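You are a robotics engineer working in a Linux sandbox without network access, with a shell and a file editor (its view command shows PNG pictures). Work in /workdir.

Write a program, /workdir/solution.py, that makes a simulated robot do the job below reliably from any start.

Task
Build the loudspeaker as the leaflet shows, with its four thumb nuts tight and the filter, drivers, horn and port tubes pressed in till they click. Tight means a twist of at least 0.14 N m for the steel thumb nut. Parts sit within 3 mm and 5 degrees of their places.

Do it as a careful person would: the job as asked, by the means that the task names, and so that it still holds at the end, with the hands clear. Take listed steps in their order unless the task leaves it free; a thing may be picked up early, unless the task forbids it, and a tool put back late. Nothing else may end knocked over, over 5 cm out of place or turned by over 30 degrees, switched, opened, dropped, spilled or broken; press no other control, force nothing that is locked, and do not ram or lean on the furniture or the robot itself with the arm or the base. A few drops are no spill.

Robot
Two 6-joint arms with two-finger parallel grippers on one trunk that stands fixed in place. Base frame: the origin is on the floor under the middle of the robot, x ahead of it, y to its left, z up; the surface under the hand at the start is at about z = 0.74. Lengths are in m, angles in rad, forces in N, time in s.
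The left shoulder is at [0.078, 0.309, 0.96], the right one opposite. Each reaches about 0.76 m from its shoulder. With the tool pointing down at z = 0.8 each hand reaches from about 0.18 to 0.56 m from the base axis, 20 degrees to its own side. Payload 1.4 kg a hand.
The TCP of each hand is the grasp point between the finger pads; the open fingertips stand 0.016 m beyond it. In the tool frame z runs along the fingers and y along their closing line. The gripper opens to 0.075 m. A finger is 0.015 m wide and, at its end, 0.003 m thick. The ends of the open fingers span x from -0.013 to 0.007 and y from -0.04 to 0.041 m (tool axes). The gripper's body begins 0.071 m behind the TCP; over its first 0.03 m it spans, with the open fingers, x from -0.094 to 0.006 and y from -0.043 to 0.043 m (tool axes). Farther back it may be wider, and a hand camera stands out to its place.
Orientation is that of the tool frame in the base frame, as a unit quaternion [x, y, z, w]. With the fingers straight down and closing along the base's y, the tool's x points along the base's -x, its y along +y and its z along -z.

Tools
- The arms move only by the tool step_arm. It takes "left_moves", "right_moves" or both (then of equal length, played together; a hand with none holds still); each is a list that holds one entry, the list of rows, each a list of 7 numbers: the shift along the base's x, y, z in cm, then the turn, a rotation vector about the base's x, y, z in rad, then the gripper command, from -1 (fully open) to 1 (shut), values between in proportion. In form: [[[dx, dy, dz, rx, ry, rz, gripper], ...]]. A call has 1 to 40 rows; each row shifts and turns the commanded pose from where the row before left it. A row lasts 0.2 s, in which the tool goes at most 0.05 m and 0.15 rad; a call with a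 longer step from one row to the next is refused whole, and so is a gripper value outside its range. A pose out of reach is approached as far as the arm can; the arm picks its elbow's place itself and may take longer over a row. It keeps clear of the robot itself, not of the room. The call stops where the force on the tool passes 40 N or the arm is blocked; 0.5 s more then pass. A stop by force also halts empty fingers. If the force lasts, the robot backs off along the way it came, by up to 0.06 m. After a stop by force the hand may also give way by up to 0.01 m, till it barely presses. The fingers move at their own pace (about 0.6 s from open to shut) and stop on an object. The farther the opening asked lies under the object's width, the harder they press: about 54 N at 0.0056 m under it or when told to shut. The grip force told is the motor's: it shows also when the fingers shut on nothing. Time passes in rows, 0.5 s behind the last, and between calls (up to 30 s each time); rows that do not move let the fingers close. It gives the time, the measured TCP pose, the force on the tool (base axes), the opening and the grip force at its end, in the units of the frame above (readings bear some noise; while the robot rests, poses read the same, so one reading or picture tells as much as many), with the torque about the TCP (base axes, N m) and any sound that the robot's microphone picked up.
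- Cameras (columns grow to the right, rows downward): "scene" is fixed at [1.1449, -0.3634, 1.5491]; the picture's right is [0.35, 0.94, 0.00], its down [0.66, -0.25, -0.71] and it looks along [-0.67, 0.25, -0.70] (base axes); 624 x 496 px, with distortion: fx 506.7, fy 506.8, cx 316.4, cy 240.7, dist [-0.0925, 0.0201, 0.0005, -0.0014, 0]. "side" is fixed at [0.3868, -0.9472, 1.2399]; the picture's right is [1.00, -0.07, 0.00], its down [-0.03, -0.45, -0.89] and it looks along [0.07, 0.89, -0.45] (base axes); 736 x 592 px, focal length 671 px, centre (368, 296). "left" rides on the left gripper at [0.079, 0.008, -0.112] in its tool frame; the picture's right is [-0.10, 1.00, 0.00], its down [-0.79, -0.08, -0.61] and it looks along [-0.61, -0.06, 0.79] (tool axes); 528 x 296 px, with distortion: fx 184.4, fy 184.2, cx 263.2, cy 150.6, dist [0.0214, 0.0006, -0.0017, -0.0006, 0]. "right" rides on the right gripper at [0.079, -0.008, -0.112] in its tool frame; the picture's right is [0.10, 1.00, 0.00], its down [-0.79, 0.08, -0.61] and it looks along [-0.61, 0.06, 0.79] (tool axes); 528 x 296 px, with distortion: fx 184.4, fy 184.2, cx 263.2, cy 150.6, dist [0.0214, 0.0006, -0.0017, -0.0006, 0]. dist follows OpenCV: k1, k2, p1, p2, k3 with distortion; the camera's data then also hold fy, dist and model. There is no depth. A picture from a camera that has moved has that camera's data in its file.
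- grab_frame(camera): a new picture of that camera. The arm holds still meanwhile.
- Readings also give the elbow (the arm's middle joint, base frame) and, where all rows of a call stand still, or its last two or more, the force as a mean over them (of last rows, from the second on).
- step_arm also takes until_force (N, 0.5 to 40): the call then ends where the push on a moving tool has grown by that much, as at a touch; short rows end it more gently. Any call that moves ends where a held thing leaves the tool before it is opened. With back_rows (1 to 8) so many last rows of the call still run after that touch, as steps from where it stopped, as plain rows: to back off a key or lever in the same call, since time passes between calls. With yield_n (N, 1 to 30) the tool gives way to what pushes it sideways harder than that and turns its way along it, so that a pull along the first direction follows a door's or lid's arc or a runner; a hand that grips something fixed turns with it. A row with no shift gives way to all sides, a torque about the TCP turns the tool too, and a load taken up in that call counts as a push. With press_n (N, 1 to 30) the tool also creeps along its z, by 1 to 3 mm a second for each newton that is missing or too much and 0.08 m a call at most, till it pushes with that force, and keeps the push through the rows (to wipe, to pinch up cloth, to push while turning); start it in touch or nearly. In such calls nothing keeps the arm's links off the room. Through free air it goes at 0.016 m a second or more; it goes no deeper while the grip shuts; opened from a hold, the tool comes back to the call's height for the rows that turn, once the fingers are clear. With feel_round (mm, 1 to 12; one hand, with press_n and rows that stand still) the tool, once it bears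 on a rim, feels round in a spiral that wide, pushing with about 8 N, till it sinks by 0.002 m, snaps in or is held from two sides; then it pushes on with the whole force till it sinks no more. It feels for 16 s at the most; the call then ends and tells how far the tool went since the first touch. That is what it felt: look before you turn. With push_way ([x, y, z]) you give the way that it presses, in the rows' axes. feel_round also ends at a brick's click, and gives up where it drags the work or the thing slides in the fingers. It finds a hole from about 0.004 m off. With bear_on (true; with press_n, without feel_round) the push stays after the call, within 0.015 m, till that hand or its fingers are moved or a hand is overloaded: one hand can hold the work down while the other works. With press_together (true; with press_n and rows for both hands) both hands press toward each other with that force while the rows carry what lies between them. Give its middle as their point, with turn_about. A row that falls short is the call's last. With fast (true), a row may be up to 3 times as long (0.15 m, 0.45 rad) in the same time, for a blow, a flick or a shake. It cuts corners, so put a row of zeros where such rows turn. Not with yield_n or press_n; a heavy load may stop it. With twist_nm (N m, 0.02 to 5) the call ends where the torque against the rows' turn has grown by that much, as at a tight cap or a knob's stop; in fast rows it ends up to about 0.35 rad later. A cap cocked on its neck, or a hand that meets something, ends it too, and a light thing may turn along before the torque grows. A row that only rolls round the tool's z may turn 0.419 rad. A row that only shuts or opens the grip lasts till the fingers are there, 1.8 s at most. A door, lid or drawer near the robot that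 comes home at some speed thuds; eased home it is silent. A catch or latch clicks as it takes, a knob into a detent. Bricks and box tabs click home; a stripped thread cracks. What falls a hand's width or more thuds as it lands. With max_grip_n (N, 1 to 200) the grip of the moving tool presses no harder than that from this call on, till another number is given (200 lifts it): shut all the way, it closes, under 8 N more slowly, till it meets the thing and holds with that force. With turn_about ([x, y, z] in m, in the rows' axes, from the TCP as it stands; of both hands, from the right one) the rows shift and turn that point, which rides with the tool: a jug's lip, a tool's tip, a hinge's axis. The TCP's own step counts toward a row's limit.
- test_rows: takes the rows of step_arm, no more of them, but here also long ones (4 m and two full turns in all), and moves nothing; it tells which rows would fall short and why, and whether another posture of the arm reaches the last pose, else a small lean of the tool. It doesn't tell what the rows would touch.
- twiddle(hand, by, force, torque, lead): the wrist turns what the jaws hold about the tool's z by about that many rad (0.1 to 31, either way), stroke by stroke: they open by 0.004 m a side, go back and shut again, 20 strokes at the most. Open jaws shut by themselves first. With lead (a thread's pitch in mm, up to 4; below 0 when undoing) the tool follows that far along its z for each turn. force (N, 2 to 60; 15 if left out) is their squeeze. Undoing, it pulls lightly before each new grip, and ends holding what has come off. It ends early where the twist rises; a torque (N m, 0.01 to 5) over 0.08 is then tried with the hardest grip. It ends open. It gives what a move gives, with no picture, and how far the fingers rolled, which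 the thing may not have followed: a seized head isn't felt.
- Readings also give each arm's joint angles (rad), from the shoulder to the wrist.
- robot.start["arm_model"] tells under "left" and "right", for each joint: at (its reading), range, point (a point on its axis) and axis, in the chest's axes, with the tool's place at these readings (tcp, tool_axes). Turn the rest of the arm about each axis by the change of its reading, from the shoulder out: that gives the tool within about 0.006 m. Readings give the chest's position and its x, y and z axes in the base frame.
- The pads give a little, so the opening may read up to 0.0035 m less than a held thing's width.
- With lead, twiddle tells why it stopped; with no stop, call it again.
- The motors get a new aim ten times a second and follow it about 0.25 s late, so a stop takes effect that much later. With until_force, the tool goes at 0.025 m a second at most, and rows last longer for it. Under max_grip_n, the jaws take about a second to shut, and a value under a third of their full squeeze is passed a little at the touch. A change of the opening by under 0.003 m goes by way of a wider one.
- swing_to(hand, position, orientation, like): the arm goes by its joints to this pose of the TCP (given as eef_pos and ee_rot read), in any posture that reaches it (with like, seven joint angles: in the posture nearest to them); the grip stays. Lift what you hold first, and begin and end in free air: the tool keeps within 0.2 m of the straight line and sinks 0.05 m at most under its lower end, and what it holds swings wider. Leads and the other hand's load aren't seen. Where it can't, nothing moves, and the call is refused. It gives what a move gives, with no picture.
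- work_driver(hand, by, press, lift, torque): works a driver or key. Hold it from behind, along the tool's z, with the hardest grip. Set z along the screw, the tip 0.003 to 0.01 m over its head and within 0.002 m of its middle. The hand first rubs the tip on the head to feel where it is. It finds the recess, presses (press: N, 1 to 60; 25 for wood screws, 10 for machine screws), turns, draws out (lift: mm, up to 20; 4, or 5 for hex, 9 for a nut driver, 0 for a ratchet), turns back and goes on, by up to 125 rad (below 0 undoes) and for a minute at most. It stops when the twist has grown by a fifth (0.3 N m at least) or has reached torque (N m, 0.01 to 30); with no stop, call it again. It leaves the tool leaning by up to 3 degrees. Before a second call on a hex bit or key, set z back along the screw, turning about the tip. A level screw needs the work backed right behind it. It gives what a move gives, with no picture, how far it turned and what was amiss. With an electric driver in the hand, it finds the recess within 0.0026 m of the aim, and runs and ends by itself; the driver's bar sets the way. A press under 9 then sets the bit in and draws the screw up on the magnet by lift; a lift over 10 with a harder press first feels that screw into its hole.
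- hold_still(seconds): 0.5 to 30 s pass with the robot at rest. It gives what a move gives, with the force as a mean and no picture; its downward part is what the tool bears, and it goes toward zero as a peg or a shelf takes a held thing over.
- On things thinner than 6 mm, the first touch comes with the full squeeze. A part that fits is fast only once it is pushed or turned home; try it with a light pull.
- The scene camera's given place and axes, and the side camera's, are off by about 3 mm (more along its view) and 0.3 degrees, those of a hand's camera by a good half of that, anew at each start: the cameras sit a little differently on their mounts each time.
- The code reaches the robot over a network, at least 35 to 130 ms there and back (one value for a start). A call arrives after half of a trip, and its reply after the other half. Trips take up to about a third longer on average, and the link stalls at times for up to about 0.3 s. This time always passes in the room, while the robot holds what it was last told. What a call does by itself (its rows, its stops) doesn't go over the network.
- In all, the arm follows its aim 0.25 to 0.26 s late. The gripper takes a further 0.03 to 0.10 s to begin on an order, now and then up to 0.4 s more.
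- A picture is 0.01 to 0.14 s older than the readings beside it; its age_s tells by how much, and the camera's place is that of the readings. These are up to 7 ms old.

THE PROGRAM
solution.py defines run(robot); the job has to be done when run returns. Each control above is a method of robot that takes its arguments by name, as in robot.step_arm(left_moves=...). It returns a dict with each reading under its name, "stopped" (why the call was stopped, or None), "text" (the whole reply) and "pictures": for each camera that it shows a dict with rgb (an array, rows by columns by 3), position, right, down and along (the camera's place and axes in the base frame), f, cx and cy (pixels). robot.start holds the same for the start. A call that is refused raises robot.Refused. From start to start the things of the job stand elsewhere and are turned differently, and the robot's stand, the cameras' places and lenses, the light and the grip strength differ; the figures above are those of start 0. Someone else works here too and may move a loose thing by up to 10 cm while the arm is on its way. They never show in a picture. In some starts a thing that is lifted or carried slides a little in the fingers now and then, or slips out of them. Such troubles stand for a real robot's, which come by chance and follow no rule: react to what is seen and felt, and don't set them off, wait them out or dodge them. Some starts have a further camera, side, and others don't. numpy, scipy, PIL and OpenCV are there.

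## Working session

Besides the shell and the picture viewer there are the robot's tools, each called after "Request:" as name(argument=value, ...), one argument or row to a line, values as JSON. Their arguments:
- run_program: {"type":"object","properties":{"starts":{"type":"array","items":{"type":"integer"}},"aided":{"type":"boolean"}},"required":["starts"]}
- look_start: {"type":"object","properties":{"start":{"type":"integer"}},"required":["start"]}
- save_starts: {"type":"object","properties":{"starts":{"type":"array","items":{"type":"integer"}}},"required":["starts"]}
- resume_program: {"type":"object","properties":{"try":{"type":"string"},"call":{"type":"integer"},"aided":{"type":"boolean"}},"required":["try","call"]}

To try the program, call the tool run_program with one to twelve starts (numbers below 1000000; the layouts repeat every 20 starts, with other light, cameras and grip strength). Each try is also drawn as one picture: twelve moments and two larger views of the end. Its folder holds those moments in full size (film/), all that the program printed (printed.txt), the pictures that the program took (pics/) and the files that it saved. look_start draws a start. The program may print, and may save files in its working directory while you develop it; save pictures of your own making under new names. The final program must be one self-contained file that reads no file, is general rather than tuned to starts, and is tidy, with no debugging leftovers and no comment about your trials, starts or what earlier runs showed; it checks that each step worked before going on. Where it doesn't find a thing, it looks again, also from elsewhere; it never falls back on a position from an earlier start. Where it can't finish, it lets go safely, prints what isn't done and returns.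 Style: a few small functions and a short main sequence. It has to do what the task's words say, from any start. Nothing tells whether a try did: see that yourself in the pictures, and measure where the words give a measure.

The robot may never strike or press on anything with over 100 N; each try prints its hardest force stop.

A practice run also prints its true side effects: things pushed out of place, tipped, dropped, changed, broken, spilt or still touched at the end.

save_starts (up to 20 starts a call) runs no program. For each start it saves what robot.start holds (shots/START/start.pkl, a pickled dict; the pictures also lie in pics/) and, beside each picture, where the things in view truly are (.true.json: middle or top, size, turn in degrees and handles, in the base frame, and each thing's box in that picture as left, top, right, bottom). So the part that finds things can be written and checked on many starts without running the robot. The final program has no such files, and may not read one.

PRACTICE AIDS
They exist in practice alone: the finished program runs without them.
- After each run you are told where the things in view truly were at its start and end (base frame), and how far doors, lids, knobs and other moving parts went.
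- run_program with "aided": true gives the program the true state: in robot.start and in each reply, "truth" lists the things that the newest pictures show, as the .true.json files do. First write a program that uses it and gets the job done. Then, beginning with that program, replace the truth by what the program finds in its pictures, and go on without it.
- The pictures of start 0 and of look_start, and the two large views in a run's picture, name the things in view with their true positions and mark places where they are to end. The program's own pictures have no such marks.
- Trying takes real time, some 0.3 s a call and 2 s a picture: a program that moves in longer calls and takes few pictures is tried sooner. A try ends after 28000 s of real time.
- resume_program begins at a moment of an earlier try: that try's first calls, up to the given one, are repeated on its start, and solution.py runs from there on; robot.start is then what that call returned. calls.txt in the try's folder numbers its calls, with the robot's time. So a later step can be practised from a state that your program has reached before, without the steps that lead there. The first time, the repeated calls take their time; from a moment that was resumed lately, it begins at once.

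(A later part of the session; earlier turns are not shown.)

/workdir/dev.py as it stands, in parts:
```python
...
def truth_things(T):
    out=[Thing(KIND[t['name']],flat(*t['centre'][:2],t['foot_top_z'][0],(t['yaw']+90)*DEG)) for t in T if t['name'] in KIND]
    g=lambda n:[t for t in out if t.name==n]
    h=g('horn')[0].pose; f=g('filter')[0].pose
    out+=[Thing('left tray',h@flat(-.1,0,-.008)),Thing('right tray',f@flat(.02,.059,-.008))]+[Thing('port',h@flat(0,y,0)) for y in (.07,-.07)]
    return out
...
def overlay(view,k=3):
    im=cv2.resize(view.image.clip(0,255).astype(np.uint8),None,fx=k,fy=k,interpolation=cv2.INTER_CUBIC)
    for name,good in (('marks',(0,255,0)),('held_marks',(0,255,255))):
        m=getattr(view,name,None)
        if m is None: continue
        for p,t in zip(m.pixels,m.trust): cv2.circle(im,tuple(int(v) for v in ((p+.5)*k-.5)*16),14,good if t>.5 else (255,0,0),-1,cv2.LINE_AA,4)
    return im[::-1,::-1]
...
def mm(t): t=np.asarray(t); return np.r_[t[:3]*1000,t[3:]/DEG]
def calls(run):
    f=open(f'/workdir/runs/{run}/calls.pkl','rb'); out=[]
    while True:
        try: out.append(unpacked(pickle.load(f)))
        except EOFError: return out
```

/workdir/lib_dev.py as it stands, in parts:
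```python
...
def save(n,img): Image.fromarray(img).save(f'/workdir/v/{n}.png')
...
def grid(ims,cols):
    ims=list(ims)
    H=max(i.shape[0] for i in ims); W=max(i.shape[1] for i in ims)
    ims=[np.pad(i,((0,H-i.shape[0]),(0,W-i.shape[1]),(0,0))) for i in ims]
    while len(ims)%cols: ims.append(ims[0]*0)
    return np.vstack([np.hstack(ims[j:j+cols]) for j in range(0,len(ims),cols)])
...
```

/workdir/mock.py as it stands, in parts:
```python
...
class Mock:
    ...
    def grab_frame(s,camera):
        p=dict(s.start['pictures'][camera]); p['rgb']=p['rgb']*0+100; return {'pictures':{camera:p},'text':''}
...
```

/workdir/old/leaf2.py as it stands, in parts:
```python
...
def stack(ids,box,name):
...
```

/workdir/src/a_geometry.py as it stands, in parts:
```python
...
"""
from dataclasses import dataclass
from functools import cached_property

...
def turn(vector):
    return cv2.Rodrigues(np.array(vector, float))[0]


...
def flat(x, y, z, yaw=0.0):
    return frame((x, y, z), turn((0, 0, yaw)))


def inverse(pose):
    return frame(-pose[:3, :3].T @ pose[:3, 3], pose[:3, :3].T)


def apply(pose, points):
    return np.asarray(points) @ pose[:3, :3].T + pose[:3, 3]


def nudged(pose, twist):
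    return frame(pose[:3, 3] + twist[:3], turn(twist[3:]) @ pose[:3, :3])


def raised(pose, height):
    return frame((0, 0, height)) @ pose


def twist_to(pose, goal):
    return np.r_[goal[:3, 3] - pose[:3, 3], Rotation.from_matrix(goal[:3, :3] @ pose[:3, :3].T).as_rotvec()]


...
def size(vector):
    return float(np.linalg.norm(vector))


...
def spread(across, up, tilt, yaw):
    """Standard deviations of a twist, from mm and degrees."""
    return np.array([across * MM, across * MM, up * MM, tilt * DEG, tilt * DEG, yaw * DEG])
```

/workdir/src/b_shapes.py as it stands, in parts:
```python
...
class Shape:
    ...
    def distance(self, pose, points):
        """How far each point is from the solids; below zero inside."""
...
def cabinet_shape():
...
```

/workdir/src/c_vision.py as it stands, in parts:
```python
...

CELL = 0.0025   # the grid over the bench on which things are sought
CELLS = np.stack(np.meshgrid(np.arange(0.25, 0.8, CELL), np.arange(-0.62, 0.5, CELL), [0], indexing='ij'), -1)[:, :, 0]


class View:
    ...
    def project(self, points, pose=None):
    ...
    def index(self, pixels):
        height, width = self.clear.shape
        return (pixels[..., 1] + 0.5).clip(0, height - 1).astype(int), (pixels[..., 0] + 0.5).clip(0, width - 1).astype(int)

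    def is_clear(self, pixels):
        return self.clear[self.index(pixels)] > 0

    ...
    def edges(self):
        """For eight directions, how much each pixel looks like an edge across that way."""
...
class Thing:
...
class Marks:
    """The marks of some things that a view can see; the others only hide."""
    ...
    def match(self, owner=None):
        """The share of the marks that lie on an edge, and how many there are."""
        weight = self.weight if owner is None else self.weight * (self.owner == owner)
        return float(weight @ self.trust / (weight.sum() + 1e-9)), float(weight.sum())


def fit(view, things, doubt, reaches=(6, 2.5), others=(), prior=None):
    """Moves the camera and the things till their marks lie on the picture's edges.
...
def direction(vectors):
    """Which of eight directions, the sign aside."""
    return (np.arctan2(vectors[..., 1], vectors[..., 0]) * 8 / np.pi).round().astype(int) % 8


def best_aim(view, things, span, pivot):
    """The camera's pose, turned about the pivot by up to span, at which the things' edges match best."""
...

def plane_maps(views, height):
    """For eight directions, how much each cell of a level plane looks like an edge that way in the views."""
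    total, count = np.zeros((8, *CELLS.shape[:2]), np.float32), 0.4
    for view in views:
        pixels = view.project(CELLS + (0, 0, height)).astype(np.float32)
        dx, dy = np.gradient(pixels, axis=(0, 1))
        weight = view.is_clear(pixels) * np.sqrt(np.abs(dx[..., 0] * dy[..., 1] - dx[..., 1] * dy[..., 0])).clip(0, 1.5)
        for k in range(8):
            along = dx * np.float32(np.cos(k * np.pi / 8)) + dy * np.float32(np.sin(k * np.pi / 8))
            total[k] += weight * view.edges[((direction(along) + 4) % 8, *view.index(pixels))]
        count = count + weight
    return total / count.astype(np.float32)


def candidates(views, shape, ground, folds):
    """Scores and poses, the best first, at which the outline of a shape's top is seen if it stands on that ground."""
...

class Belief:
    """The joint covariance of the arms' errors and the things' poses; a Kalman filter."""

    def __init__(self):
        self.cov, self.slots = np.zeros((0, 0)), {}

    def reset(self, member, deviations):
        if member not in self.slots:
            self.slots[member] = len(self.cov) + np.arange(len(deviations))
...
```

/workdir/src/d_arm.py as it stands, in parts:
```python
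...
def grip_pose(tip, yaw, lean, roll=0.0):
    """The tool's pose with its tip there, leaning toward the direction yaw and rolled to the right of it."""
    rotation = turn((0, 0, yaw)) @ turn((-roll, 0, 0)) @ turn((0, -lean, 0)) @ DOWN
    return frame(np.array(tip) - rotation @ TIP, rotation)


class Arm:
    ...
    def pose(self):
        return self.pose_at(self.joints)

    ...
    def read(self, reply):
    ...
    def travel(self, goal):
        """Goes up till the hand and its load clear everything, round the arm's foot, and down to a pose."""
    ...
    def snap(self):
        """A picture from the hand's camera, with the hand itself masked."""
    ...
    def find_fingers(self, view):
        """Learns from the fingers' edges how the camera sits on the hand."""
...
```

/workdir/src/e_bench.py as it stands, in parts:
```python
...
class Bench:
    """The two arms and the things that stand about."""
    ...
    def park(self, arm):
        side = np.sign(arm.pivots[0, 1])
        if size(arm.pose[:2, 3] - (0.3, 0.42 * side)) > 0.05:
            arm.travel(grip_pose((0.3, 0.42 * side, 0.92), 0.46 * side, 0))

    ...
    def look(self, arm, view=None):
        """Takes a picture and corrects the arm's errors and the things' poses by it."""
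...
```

View /workdir/v/a.png

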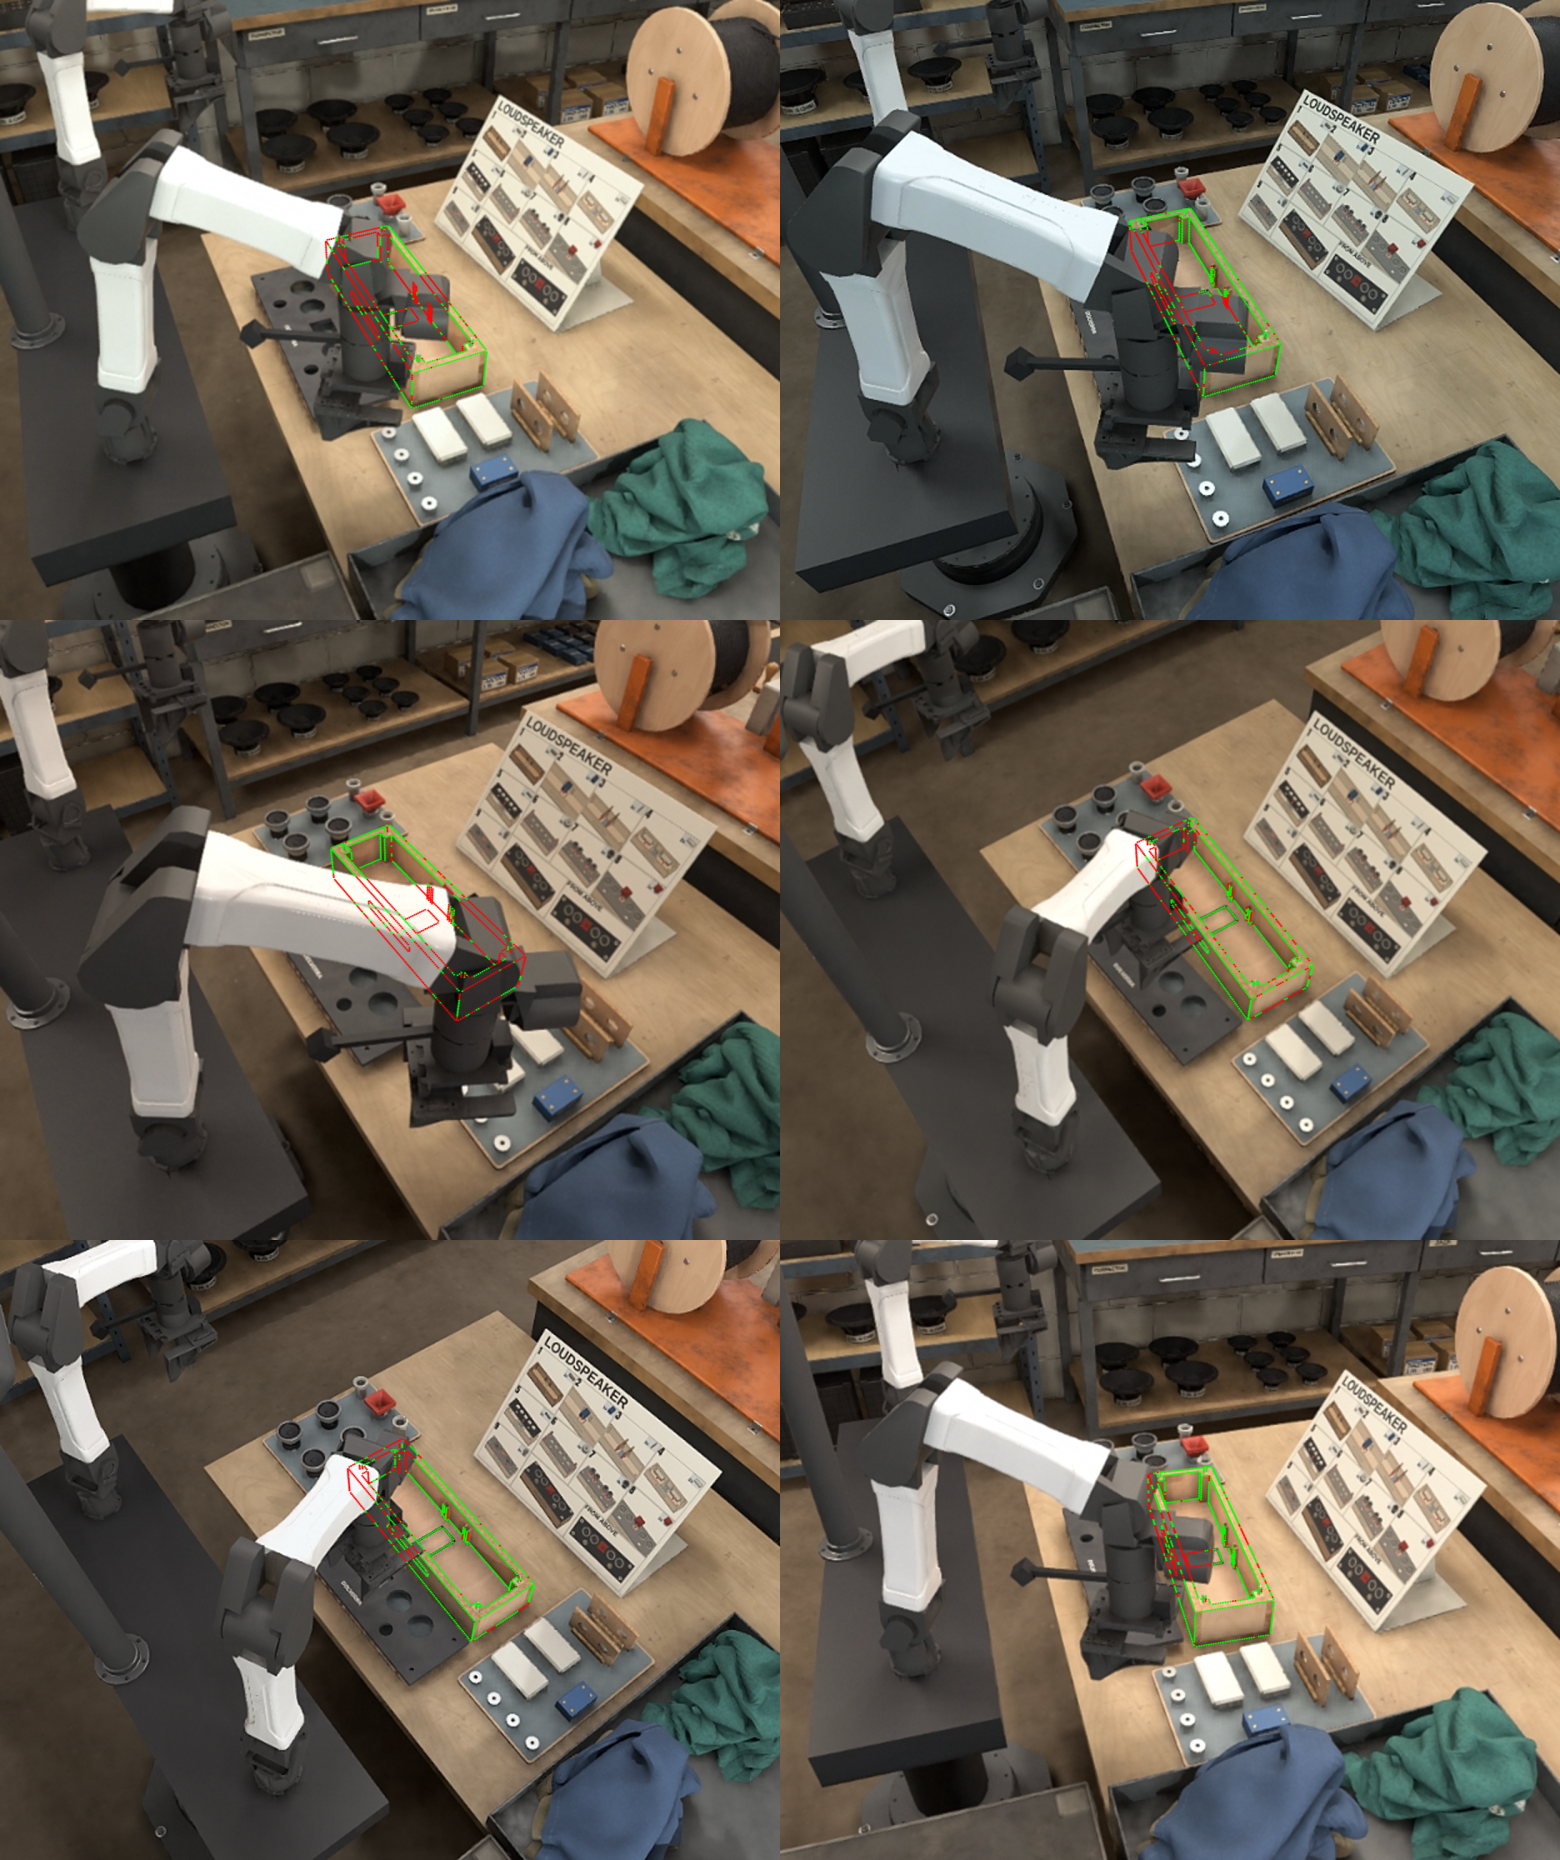

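```bash
cd /workdir; cat > replay.py <<'E'
from dev import *
class Replay:
    Refused=RuntimeError
    def __init__(s,run): s.C=calls(run); s.start=s.C[0][2]; s.n=0; s.truth=s.start.get('truth')
    def __getattr__(s,name):
        def call(**k):
            s.n+=1; n,kk,r=s.C[s.n]; assert n==name,(n,name,s.n); return r
        return call
def surveyed(s,seed=0):
    r=Replay(f'017_start{s}'); b=Bench(r); T=truth_things(r.truth); rng=np.random.default_rng(s+seed)
    cab=Thing('cabinet',nudged([t for t in T if t.name=='cabinet'][0].pose,rng.normal(size=6)*spread(4,0,0,.3)),cabinet_shape()); b.put(cab,spread(5,.2,.05,.6))
    for a in b.arms: b.park(a)
    r.grab_frame(); V=[]
    for a in b.arms:
        k=np.sign(a.pivots[0,1])
        for x,y,z,yaw,lean in ((.38,.15,.96,-20,22),(.42,.33,.95,-5,28),(.48,.40,.92,-15,30),(.5,.25,.92,20,28),(.38,.33,.9,0,12)):
            a.travel(grip_pose((x,-.075+y*k,z),yaw*k*DEG,lean*DEG)); v=a.snap(); a.find_fingers(v); b.look(a,v); v.cab=cab.pose; V.append(v)
        b.park(a)
    return b,V,T
E
cat > t.py <<'E'
from replay import *
from lib_dev import save,grid
import time
for s in (40,41,42):
    b,V,T=surveyed(s); cab=b.things[0]; tc=[t for t in T if t.name=='cabinet'][0]
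    print(s,'cab',mm(twist_to(tc.pose,cab.pose)),' '.join('%.2f/%d'%v.marks.match() for v in V), [round(size(v.cab[:3,3]-cab.pose[:3,3])*1e3,1) for v in V])
    if s==40: save('a',grid([cv2.resize(overlay(v,2),(528,296),interpolation=cv2.INTER_AREA) for v in V],3))
    for name,ground,folds in (('baffle',.764,1),('left tray',.74,2),('right tray',.74,2),('filter',TRAY,2),('brace',TRAY,2),('pad',TRAY,2),('nut',TRAY,24),('driver',TRAY,24),('horn',TRAY,4),('port',TRAY,24)):
        t0=time.time(); c=candidates(V,SHAPES[name],ground,folds); n=sum(t.name==name for t in T)
        print('  ',name,'%.1fs'%(time.time()-t0),[ '%.3f/%d'%(sc,min(size(p[:2,3]-t.pose[:2,3]) for t in T if t.name==name)*1e3) for sc,p in c[:n+3]])
E
python t.py
```

```text
40 cab [ 1.9 -4.4  0.  -0.   0.  -0.5] 0.79/370 0.79/434 0.78/382 0.76/234 0.78/368 0.84/370 0.84/444 0.84/398 0.76/215 0.82/378 [2.8, 2.1, 1.6, 1.4, 1.3, 0.3, 0.3, 0.2, 0.1, 0.0]
   baffle 2.2s ['0.138/2', '0.072/31', '0.067/60', '0.065/185']
   left tray 0.8s ['0.112/5', '0.093/657', '0.078/658', '0.077/481']
   right tray 0.7s ['0.101/7', '0.090/655', '0.086/15', '0.075/655']
   filter 0.4s ['0.197/3', '0.101/283', '0.100/265', '0.096/729']
   brace 0.5s ['0.193/197', '0.191/5', '0.171/205', '0.171/5', '0.165/483']
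   pad 0.5s ['0.197/2', '0.175/4', '0.105/25', '0.102/232', '0.097/215']
   nut 0.4s ['0.120/2', '0.112/2', '0.090/154', '0.069/361', '0.068/333', '0.065/683', '0.065/84']
   driver 0.3s ['0.183/3', '0.172/5', '0.156/5', '0.149/3', '0.115/110', '0.070/284', '0.067/657']
   horn 0.4s ['0.186/5', '0.110/592', '0.099/261', '0.094/688']
   port 0.4s ['0.110/5', '0.092/5', '0.084/98', '0.083/65', '0.077/96']
41 cab [-3.5  1.1  0.   0.   0.  -0.1] 0.77/371 0.80/434 0.82/384 0.74/204 0.79/377 0.80/380 0.79/459 0.82/402 0.76/197 0.81/402 [1.8, 1.9, 2.1, 2.1, 2.1, 1.8, 0.4, 0.1, 0.0, 0.0]
   baffle 2.1s ['0.159/2', '0.085/28', '0.074/64', '0.067/61']
   left tray 0.7s ['0.108/7', '0.094/645', '0.085/488', '0.084/474']
   right tray 0.7s ['0.108/12', '0.090/652', '0.088/12', '0.082/85']
   filter 0.4s ['0.190/5', '0.104/595', '0.102/424', '0.098/603']
   brace 0.5s ['0.198/302', '0.186/427', '0.182/258', '0.179/223', '0.172/310']
   pad 0.4s ['0.201/5', '0.160/3', '0.131/238', '0.111/25', '0.108/315']
   nut 0.3s ['0.116/4', '0.111/4', '0.082/166', '0.079/373', '0.071/662', '0.069/323', '0.065/350']
   driver 0.3s ['0.179/2', '0.170/2', '0.167/2', '0.156/2', '0.094/104', '0.073/198', '0.073/203']
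   horn 0.4s ['0.159/4', '0.094/126', '0.091/609', '0.090/140']
   port 0.4s ['0.101/3', '0.080/101', '0.078/104', '0.077/104', '0.077/194']
42 cab [ 2.5 -3.2 -0.  -0.  -0.  -0.4] 0.76/396 0.81/447 0.81/377 0.74/182 0.76/385 0.74/372 0.74/447 0.73/395 0.64/208 0.73/391 [0.8, 0.5, 0.4, 0.3, 0.2, 0.5, 0.2, 0.1, 0.2, 0.0]
   baffle 2.2s ['0.165/3', '0.080/34', '0.074/60', '0.073/65']
   left tray 0.8s ['0.103/5', '0.097/657', '0.082/127', '0.080/478']
   right tray 0.7s ['0.106/5', '0.097/655', '0.091/667', '0.079/82']
   filter 0.4s ['0.219/3', '0.149/565', '0.106/488', '0.105/396']
   brace 0.5s ['0.211/347', '0.205/203', '0.183/9', '0.173/226', '0.168/420']
   pad 0.4s ['0.226/2', '0.189/4', '0.101/228', '0.100/25', '0.095/32']
   nut 0.3s ['0.137/2', '0.119/1', '0.088/157', '0.086/723', '0.086/363', '0.083/665', '0.068/350']
   driver 0.3s ['0.181/5', '0.174/5', '0.147/5', '0.138/5', '0.109/112', '0.073/655', '0.073/258']
   horn 0.4s ['0.184/7', '0.104/232', '0.095/687', '0.095/632']
   port 0.4s ['0.110/7', '0.086/96', '0.082/183', '0.082/93', '0.075/65']
```

View /workdir/v/a.png

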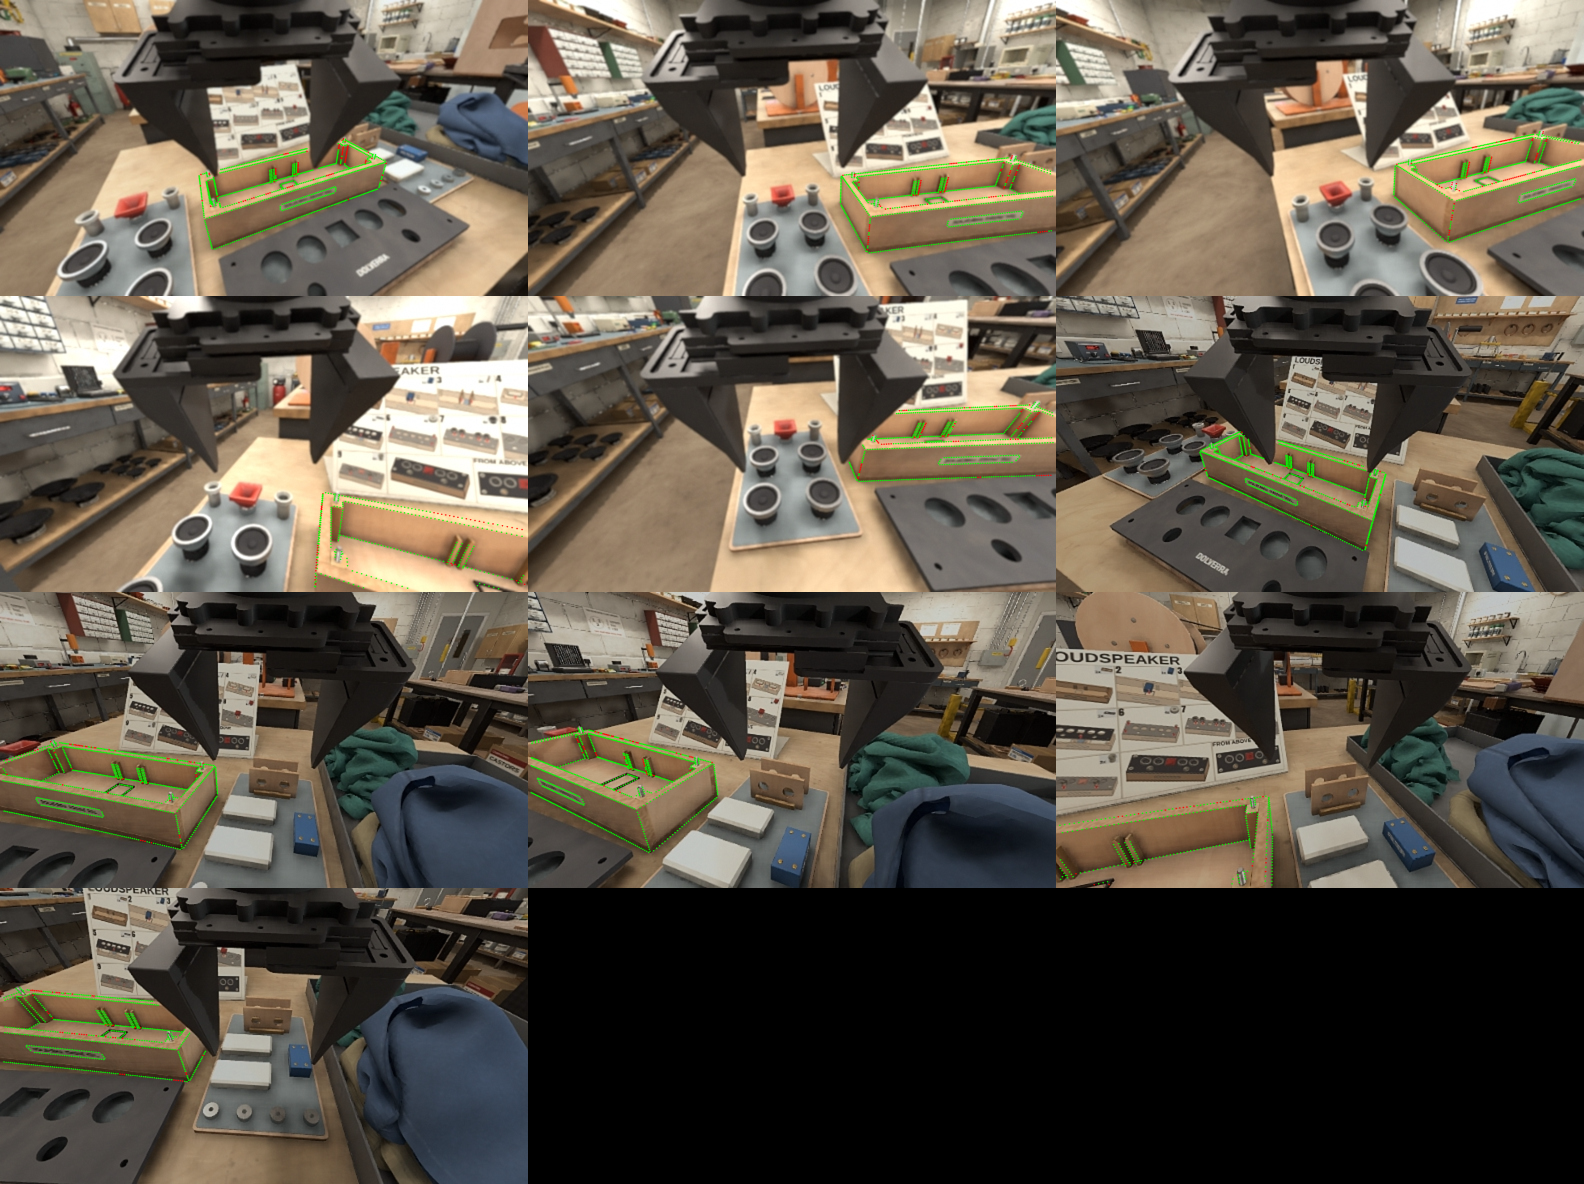

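```bash
cd /workdir; python - <<'E'
import re
p='src/c_vision.py'; s=open(p).read()
a=s.index('def plane_maps'); b=s.index('class Belief:')
s=s[:a]+'''def plane_maps(views, cells):
    """For eight directions, how much each cell of a plane looks like an edge that way in the views."""
    total, count = np.zeros((8, *cells.shape[:2]), np.float32), 0.4
    for view in views:
        pixels = view.project(cells).astype(np.float32)
        dx, dy = np.gradient(pixels, axis=(0, 1))
        weight = view.is_clear(pixels) * np.abs(dx[..., 0] * dy[..., 1] - dx[..., 1] * dy[..., 0]).clip(0, 3)
        for k in range(8):
            along = dx * np.float32(np.cos(k * np.pi / 8)) + dy * np.float32(np.sin(k * np.pi / 8))
            total[k] += weight * view.edges[((direction(along) + 4) % 8, *view.index(pixels))]
        count = count + weight
    return total / count


def candidates(views, shape, folds, ground, half):
    """The poses on a rectangle of ground, the best first, at which the views show the outline of a shape's top."""
    height = shape.marks[:, 2].max()
    top = shape.marks[shape.marks[:, 2] == height]
    top = top[::len(top) // 90 + 1]
    radius = np.linalg.norm(top[:, :2], axis=1).max()
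    border, (rows, columns) = int(radius / CELL) + 2, (2 * np.array(half) / CELL).astype(int)
    i, j = np.mgrid[-border:rows + border, -border:columns + border]
    maps = plane_maps(views, apply(ground, np.dstack([(i - rows / 2) * CELL, (j - columns / 2) * CELL, 0 * i + height])))
    best, best_yaw = np.zeros((rows, columns), np.float32), np.zeros((rows, columns))
    for yaw in np.arange(-np.pi / folds, np.pi / folds, 1.5 * CELL / radius):
        spin, score = turn((0, 0, yaw)).T, np.zeros_like(best)
        for (i, j, _), way in zip((top[:, :3] @ spin / CELL).round().astype(int) + border, direction(top[:, 3:6] @ spin)):
            score += maps[way, i:i + rows, j:j + columns]
        best_yaw[score > best] = yaw
        best = np.maximum(best, score)
    peaks = np.argwhere((best == cv2.dilate(best, np.ones((7, 7)))) & (best > 0))
    return [(best[i, j] / len(top), ground @ flat((i - rows / 2) * CELL, (j - columns / 2) * CELL, 0, best_yaw[i, j]))
            for i, j in sorted(peaks, key=lambda cell: -best[tuple(cell)])]


def likeness(views, thing, others):
    """Slides a thing over its ground till it fits the views that show it best; how well it then matches them."""
    doubt = np.diag(np.r_[spread(0.7, 0.7, 0.15, 0.15), spread(3, 0.05, 0.02, 3)] ** 2)
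    views = sorted(views, key=lambda view: Marks(view, [thing], others).weight.sum())[-3:]
    matches, weights = np.array([fit(copy(view), [thing], doubt, (3.5, 2), others).match() for view in views]).T
    return matches @ weights / (weights.sum() + 5)


'''+s[b:]
s=s.replace('''CELL = 0.0025   # the grid over the bench on which things are sought
CELLS = np.stack(np.meshgrid(np.arange(0.25, 0.8, CELL), np.arange(-0.62, 0.5, CELL), [0], indexing='ij'), -1)[:, :, 0]
''','''CELL = 0.0025   # of the grid on which things are sought
''')
open(p,'w').write(s)
p='src/a_geometry.py'; s=open(p).read()
s=s.replace('from dataclasses import dataclass\n','from copy import copy\nfrom dataclasses import dataclass\n')
open(p,'w').write(s)
E
cat > t.py <<'E'
from replay import *
from lib_dev import save,grid
import time
TB=(flat(.525,-.06,.74),(.275,.56))
for s in map(int,sys.argv[1:]):
    b,V,T=surveyed(s); cab=b.things[0]; tc=[t for t in T if t.name=='cabinet'][0]
    for t in T: t.pose=cab.pose@inverse(tc.pose)@t.pose
    print(s); t0=time.time()
    for name,folds in (('baffle',1),('left tray',2),('right tray',2),('pad',2),('filter',2),('brace',2),('nut',24),('driver',24),('horn',4),('port',24)):
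        n=sum(t.name==name for t in T)
        G=[(raised(TB[0],.024),TB[1])] if name=='baffle' else [TB] if 'tray' in name else [(raised(t.pose,.008),(.14,.088)) for t in b.things if 'tray' in t.name]
        c=sorted([x for g in G for x in candidates(V,SHAPES[name],folds,*g)],key=lambda x:-x[0])
        c=[x for x in c if all(t.shape.distance(t.pose,x[1][None,:3,3]+(0,0,.006))[0]>.008 for t in b.things if 'tray' not in t.name)][:n+5]
        out=[]
        for sc,p in c:
            th=Thing(name,p); out.append((likeness(V,th,b.things),sc,th))
        out.sort(key=lambda x:-x[0]*x[1]**.3)
        e=lambda p:min(size(p[:2,3]-t.pose[:2,3]) for t in T if t.name==name)*1e3
        print('   %-10s'%name,' '.join('%.2f/%.3f/%d%s'%(l,sc,e(th.pose),' ||' if i==n-1 else '') for i,(l,sc,th) in enumerate(out[:n+2])))
        for l,sc,th in out[:n]: b.put(th,spread(2,.2,.05,1))
    print('%.1fs'%(time.time()-t0))
E
python t.py 40 41 42 43 > f1.txt & python t.py 44 45 46 47 > f2.txt; wait; cat f1.txt f2.txt
```

```text
40
   baffle     0.83/0.143/2 || 0.55/0.070/60 0.53/0.074/30
   left tray  0.71/0.119/3 || 0.67/0.103/658 0.67/0.084/658
   right tray 0.70/0.110/6 || 0.66/0.095/15 0.67/0.078/82
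   pad        0.85/0.218/2 0.83/0.180/3 || 0.60/0.122/26 0.63/0.092/22
   filter     0.87/0.202/4 || 0.51/0.101/730 0.50/0.091/170
   brace      0.75/0.169/4 0.64/0.193/5 || 0.45/0.092/221 0.45/0.085/203
   nut        0.77/0.145/2 0.75/0.135/2 0.72/0.069/3 0.68/0.081/2 || 0.60/0.052/622 0.49/0.063/686
   driver     0.81/0.170/6 0.75/0.186/5 0.80/0.152/5 0.74/0.177/5 || 0.54/0.117/111 0.39/0.058/30
   horn       0.78/0.189/4 || 0.59/0.084/239 0.54/0.081/237
   port       0.72/0.111/5 0.68/0.096/5 || 0.51/0.066/226 0.51/0.060/578
11.5s
41
   baffle     0.83/0.164/1 || 0.56/0.088/30 0.53/0.076/63
   left tray  0.79/0.114/6 || 0.74/0.087/472 0.68/0.100/646
   right tray 0.72/0.117/9 || 0.69/0.097/651 0.67/0.096/16
   pad        0.85/0.211/2 0.83/0.171/4 || 0.64/0.092/27 0.58/0.122/25
   filter     0.86/0.194/1 || 0.54/0.080/730 0.47/0.087/149
   brace      0.72/0.175/3 0.62/0.174/4 || 0.43/0.081/647 0.43/0.079/665
   nut        0.80/0.136/4 0.76/0.154/4 0.71/0.080/4 0.66/0.069/4 || 0.62/0.065/625 0.54/0.054/687
   driver     0.84/0.162/1 0.82/0.169/0 0.79/0.181/1 0.79/0.177/1 || 0.59/0.099/106 0.47/0.060/30
   horn       0.79/0.164/2 || 0.58/0.096/246 0.52/0.085/244
   port       0.77/0.103/2 0.74/0.062/1 || 0.51/0.077/227 0.47/0.060/232
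10.8s
42
   baffle     0.80/0.173/2 || 0.51/0.083/33 0.51/0.077/61
   left tray  0.72/0.111/3 || 0.60/0.103/658 0.61/0.078/228
   right tray 0.64/0.111/5 || 0.63/0.101/654 0.62/0.092/666
   pad        0.83/0.230/2 0.81/0.204/3 || 0.57/0.123/21 0.54/0.116/26
   filter     0.82/0.221/4 || 0.52/0.097/730 0.51/0.081/20
   brace      0.70/0.159/4 0.53/0.190/4 || 0.44/0.088/622 0.41/0.097/667
   nut        0.77/0.156/2 0.68/0.146/2 0.70/0.085/3 0.56/0.073/2 || 0.55/0.054/577 0.53/0.047/551
   driver     0.79/0.185/7 0.79/0.181/6 0.81/0.156/7 0.81/0.150/6 || 0.57/0.116/114 0.41/0.077/25
   horn       0.74/0.190/6 || 0.50/0.091/236 0.53/0.076/750
   port       0.75/0.112/7 0.74/0.067/6 || 0.44/0.077/225 0.42/0.064/221
9.9s
43
   baffle     0.83/0.160/1 || 0.56/0.074/64 0.56/0.065/60
   left tray  0.75/0.118/10 || 0.63/0.097/646 0.63/0.084/226
   right tray 0.70/0.111/9 || 0.69/0.103/657 0.68/0.086/656
   pad        0.82/0.218/2 0.81/0.187/3 || 0.57/0.117/30 0.58/0.091/29
   filter     0.81/0.197/3 || 0.58/0.113/8 0.56/0.111/733
   brace      0.71/0.176/4 0.57/0.196/4 || 0.44/0.126/212 0.44/0.121/199
   nut        0.78/0.188/2 0.76/0.142/3 0.70/0.075/4 0.68/0.081/3 || 0.53/0.049/576 0.50/0.052/543
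   driver     0.83/0.166/3 0.80/0.186/4 0.80/0.183/4 0.81/0.171/4 || 0.59/0.122/104 0.37/0.056/96
   horn       0.79/0.185/5 || 0.56/0.083/242 0.56/0.077/642
   port       0.78/0.124/5 0.76/0.102/5 || 0.49/0.056/226 0.45/0.065/571
10.3s
44
   baffle     0.81/0.185/2 || 0.56/0.102/62 0.55/0.088/63
   left tray  0.74/0.108/7 || 0.71/0.105/413 0.67/0.094/385
   right tray 0.68/0.112/9 || 0.66/0.090/22 0.65/0.093/661
   pad        0.85/0.227/4 0.83/0.169/4 || 0.58/0.099/666 0.55/0.115/22
   filter     0.87/0.204/4 || 0.53/0.092/145 0.51/0.094/55
   brace      0.74/0.175/6 0.65/0.185/5 || 0.41/0.108/675 0.41/0.095/655
   nut        0.76/0.135/4 0.73/0.142/4 0.71/0.103/4 0.66/0.070/4 || 0.51/0.065/690 0.54/0.051/580
   driver     0.80/0.157/3 0.78/0.157/1 0.73/0.179/3 0.70/0.169/2 || 0.51/0.108/104 0.47/0.060/37
   horn       0.76/0.185/3 || 0.58/0.075/240 0.55/0.073/644
   port       0.69/0.110/3 0.67/0.064/3 || 0.49/0.057/570 0.47/0.052/230
10.8s
45
   baffle     0.80/0.176/0 || 0.54/0.085/61 0.54/0.077/62
   left tray  0.73/0.104/5 || 0.62/0.090/651 0.58/0.081/650
   right tray 0.64/0.096/655 || 0.62/0.099/10 0.55/0.089/501
   pad        0.62/0.087/653 0.62/0.086/653 || 0.56/0.094/583 0.56/0.090/583
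   filter     0.51/0.098/728 || 0.50/0.098/726 0.46/0.101/673
   brace      0.41/0.088/669 0.43/0.074/569 || 0.40/0.080/651 0.40/0.080/636
   nut        0.50/0.048/552 0.50/0.045/553 0.45/0.057/680 0.43/0.056/679 || 0.47/0.040/542 0.46/0.041/614
   driver     0.83/0.157/1 0.79/0.177/0 0.83/0.151/1 0.79/0.173/1 || 0.77/0.172/0 0.77/0.172/0
   horn       0.55/0.082/240 || 0.48/0.095/50 0.50/0.081/238
   port       0.53/0.080/102 0.52/0.082/103 || 0.51/0.062/101 0.51/0.062/101
11.3s
46
   baffle     0.70/0.097/9 || 0.48/0.053/62 0.47/0.047/46
   left tray  0.74/0.096/5 || 0.64/0.088/655 0.62/0.096/171
   right tray 0.67/0.102/657 || 0.66/0.091/17 0.63/0.097/645
   pad        0.62/0.092/655 0.62/0.093/655 || 0.57/0.085/583 0.57/0.082/583
   filter     0.59/0.090/734 || 0.59/0.086/736 0.52/0.081/671
   brace      0.55/0.076/622 0.54/0.076/622 || 0.46/0.071/668 0.46/0.070/668
   nut        0.61/0.049/537 0.58/0.043/535 0.55/0.046/543 0.55/0.040/659 || 0.53/0.038/535 0.51/0.038/684
   driver     0.78/0.164/11 0.78/0.162/11 0.75/0.154/11 0.75/0.154/11 || 0.49/0.047/37 0.45/0.057/22
   horn       0.61/0.089/234 || 0.60/0.093/234 0.55/0.075/51
   port       0.68/0.098/16 0.68/0.098/16 || 0.50/0.033/150 0.48/0.033/149
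9.6s
47
   baffle     0.84/0.150/1 || 0.57/0.093/32 0.54/0.069/63
   left tray  0.76/0.128/3 || 0.79/0.086/204 0.67/0.099/657
   right tray 0.71/0.113/6 || 0.67/0.104/658 0.71/0.084/84
   pad        0.84/0.220/0 0.82/0.182/0 || 0.55/0.116/28 0.52/0.110/26
   filter     0.84/0.204/0 || 0.56/0.094/735 0.56/0.083/149
   brace      0.74/0.174/1 0.64/0.189/1 || 0.47/0.088/203 0.47/0.086/623
   nut        0.77/0.141/0 0.76/0.130/0 0.70/0.084/0 0.65/0.081/1 || 0.57/0.048/586 0.56/0.050/635
   driver     0.82/0.186/2 0.84/0.168/2 0.81/0.187/4 0.83/0.169/2 || 0.61/0.104/111 0.43/0.056/33
   horn       0.83/0.182/3 || 0.58/0.081/243 0.54/0.082/240
   port       0.80/0.115/4 0.80/0.074/2 || 0.50/0.066/225 0.48/0.067/222
10.7s
```

```bash
cd /workdir; cat > t2.py <<'E'
from replay import *
from lib_dev import save,grid
b,V,T=surveyed(46); cab=b.things[0]; tc=[t for t in T if t.name=='cabinet'][0]
print('cab',mm(twist_to(tc.pose,cab.pose)))
for v in V:
    p=v.pose; m0=v.marks.match()
    TT=[Thing(t.name,v.cab@inverse(tc.pose)@t.pose) for t in T if 'tray' not in t.name]
    w=copy(v); w.pose=best_aim(w,TT,.05,w.pose[:3,3]); m=fit(w,TT,np.diag(np.r_[spread(10,10,3,3),np.tile(spread(.5,.3,.05,.4),len(TT))]**2),(7,4,2.5))
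    print('%.2f/%d'%m0,mm(v.marks.moved[:6]),'full %.2f/%d'%m.match(),mm(twist_to(p,w.pose)))
save('a',grid([cv2.resize(overlay(v,2),(792,444),interpolation=cv2.INTER_AREA) for v in V[:6]],2))
E
python t2.py
```

```text
cab [-1.  -0.9 -0.  -0.  -0.  -1.5]
0.78/377 [ -4.6 -14.5   3.3  -1.7  -2.   -0.9] full 0.86/1317 [ 2.6 26.5 -0.7 -1.5  0.2 -1.3]
0.73/457 [ 2.8 10.2  2.1  0.1 -1.  -1.4] full 0.80/1046 [ 4.  18.5 -2.7 -0.8  0.2 -0.5]
0.71/401 [ 2.4  4.1 -0.1  0.3 -0.1 -0. ] full 0.85/941 [ 6.  14.2 -4.9 -1.1  0.3 -0.8]
0.67/289 [ 0.5 -0.3  0.9 -0.3  0.   0.2] full 0.86/622 [ 1.7 18.2  0.3 -1.   0.2 -1. ]
0.79/390 [-1.   1.  -0.2  0.   0.1 -0.1] full 0.86/1162 [ 3.6 18.1 -3.  -0.9  0.1 -0.8]
0.77/300 [ 1.8  8.5  4.6 -3.   4.2 -0.1] full 0.77/1319 [ 0.1  0.1  2.3 -0.2  0.2 -0. ]
0.79/424 [-6.1  1.7  1.4  0.2  0.2  0.1] full 0.77/1096 [-0.2 -0.5 -0.3 -0.1 -0.2  0.1]
0.77/406 [-1.3 -0.4  0.7  0.1 -0.2  0. ] full 0.77/995 [ 0.5 -0.8 -0.3 -0.  -0.2  0.1]
0.79/306 [-0.2 -2.2  1.5 -0.   0.1  0.1] full 0.79/661 [ 1.4 -1.1  1.  -0.   0.2  0.2]
0.77/333 [-0.2  0.3  0.1  0.1 -0.1  0.1] full 0.76/1110 [ 1.3 -0.7  0.1  0.   0.   0.2]
```

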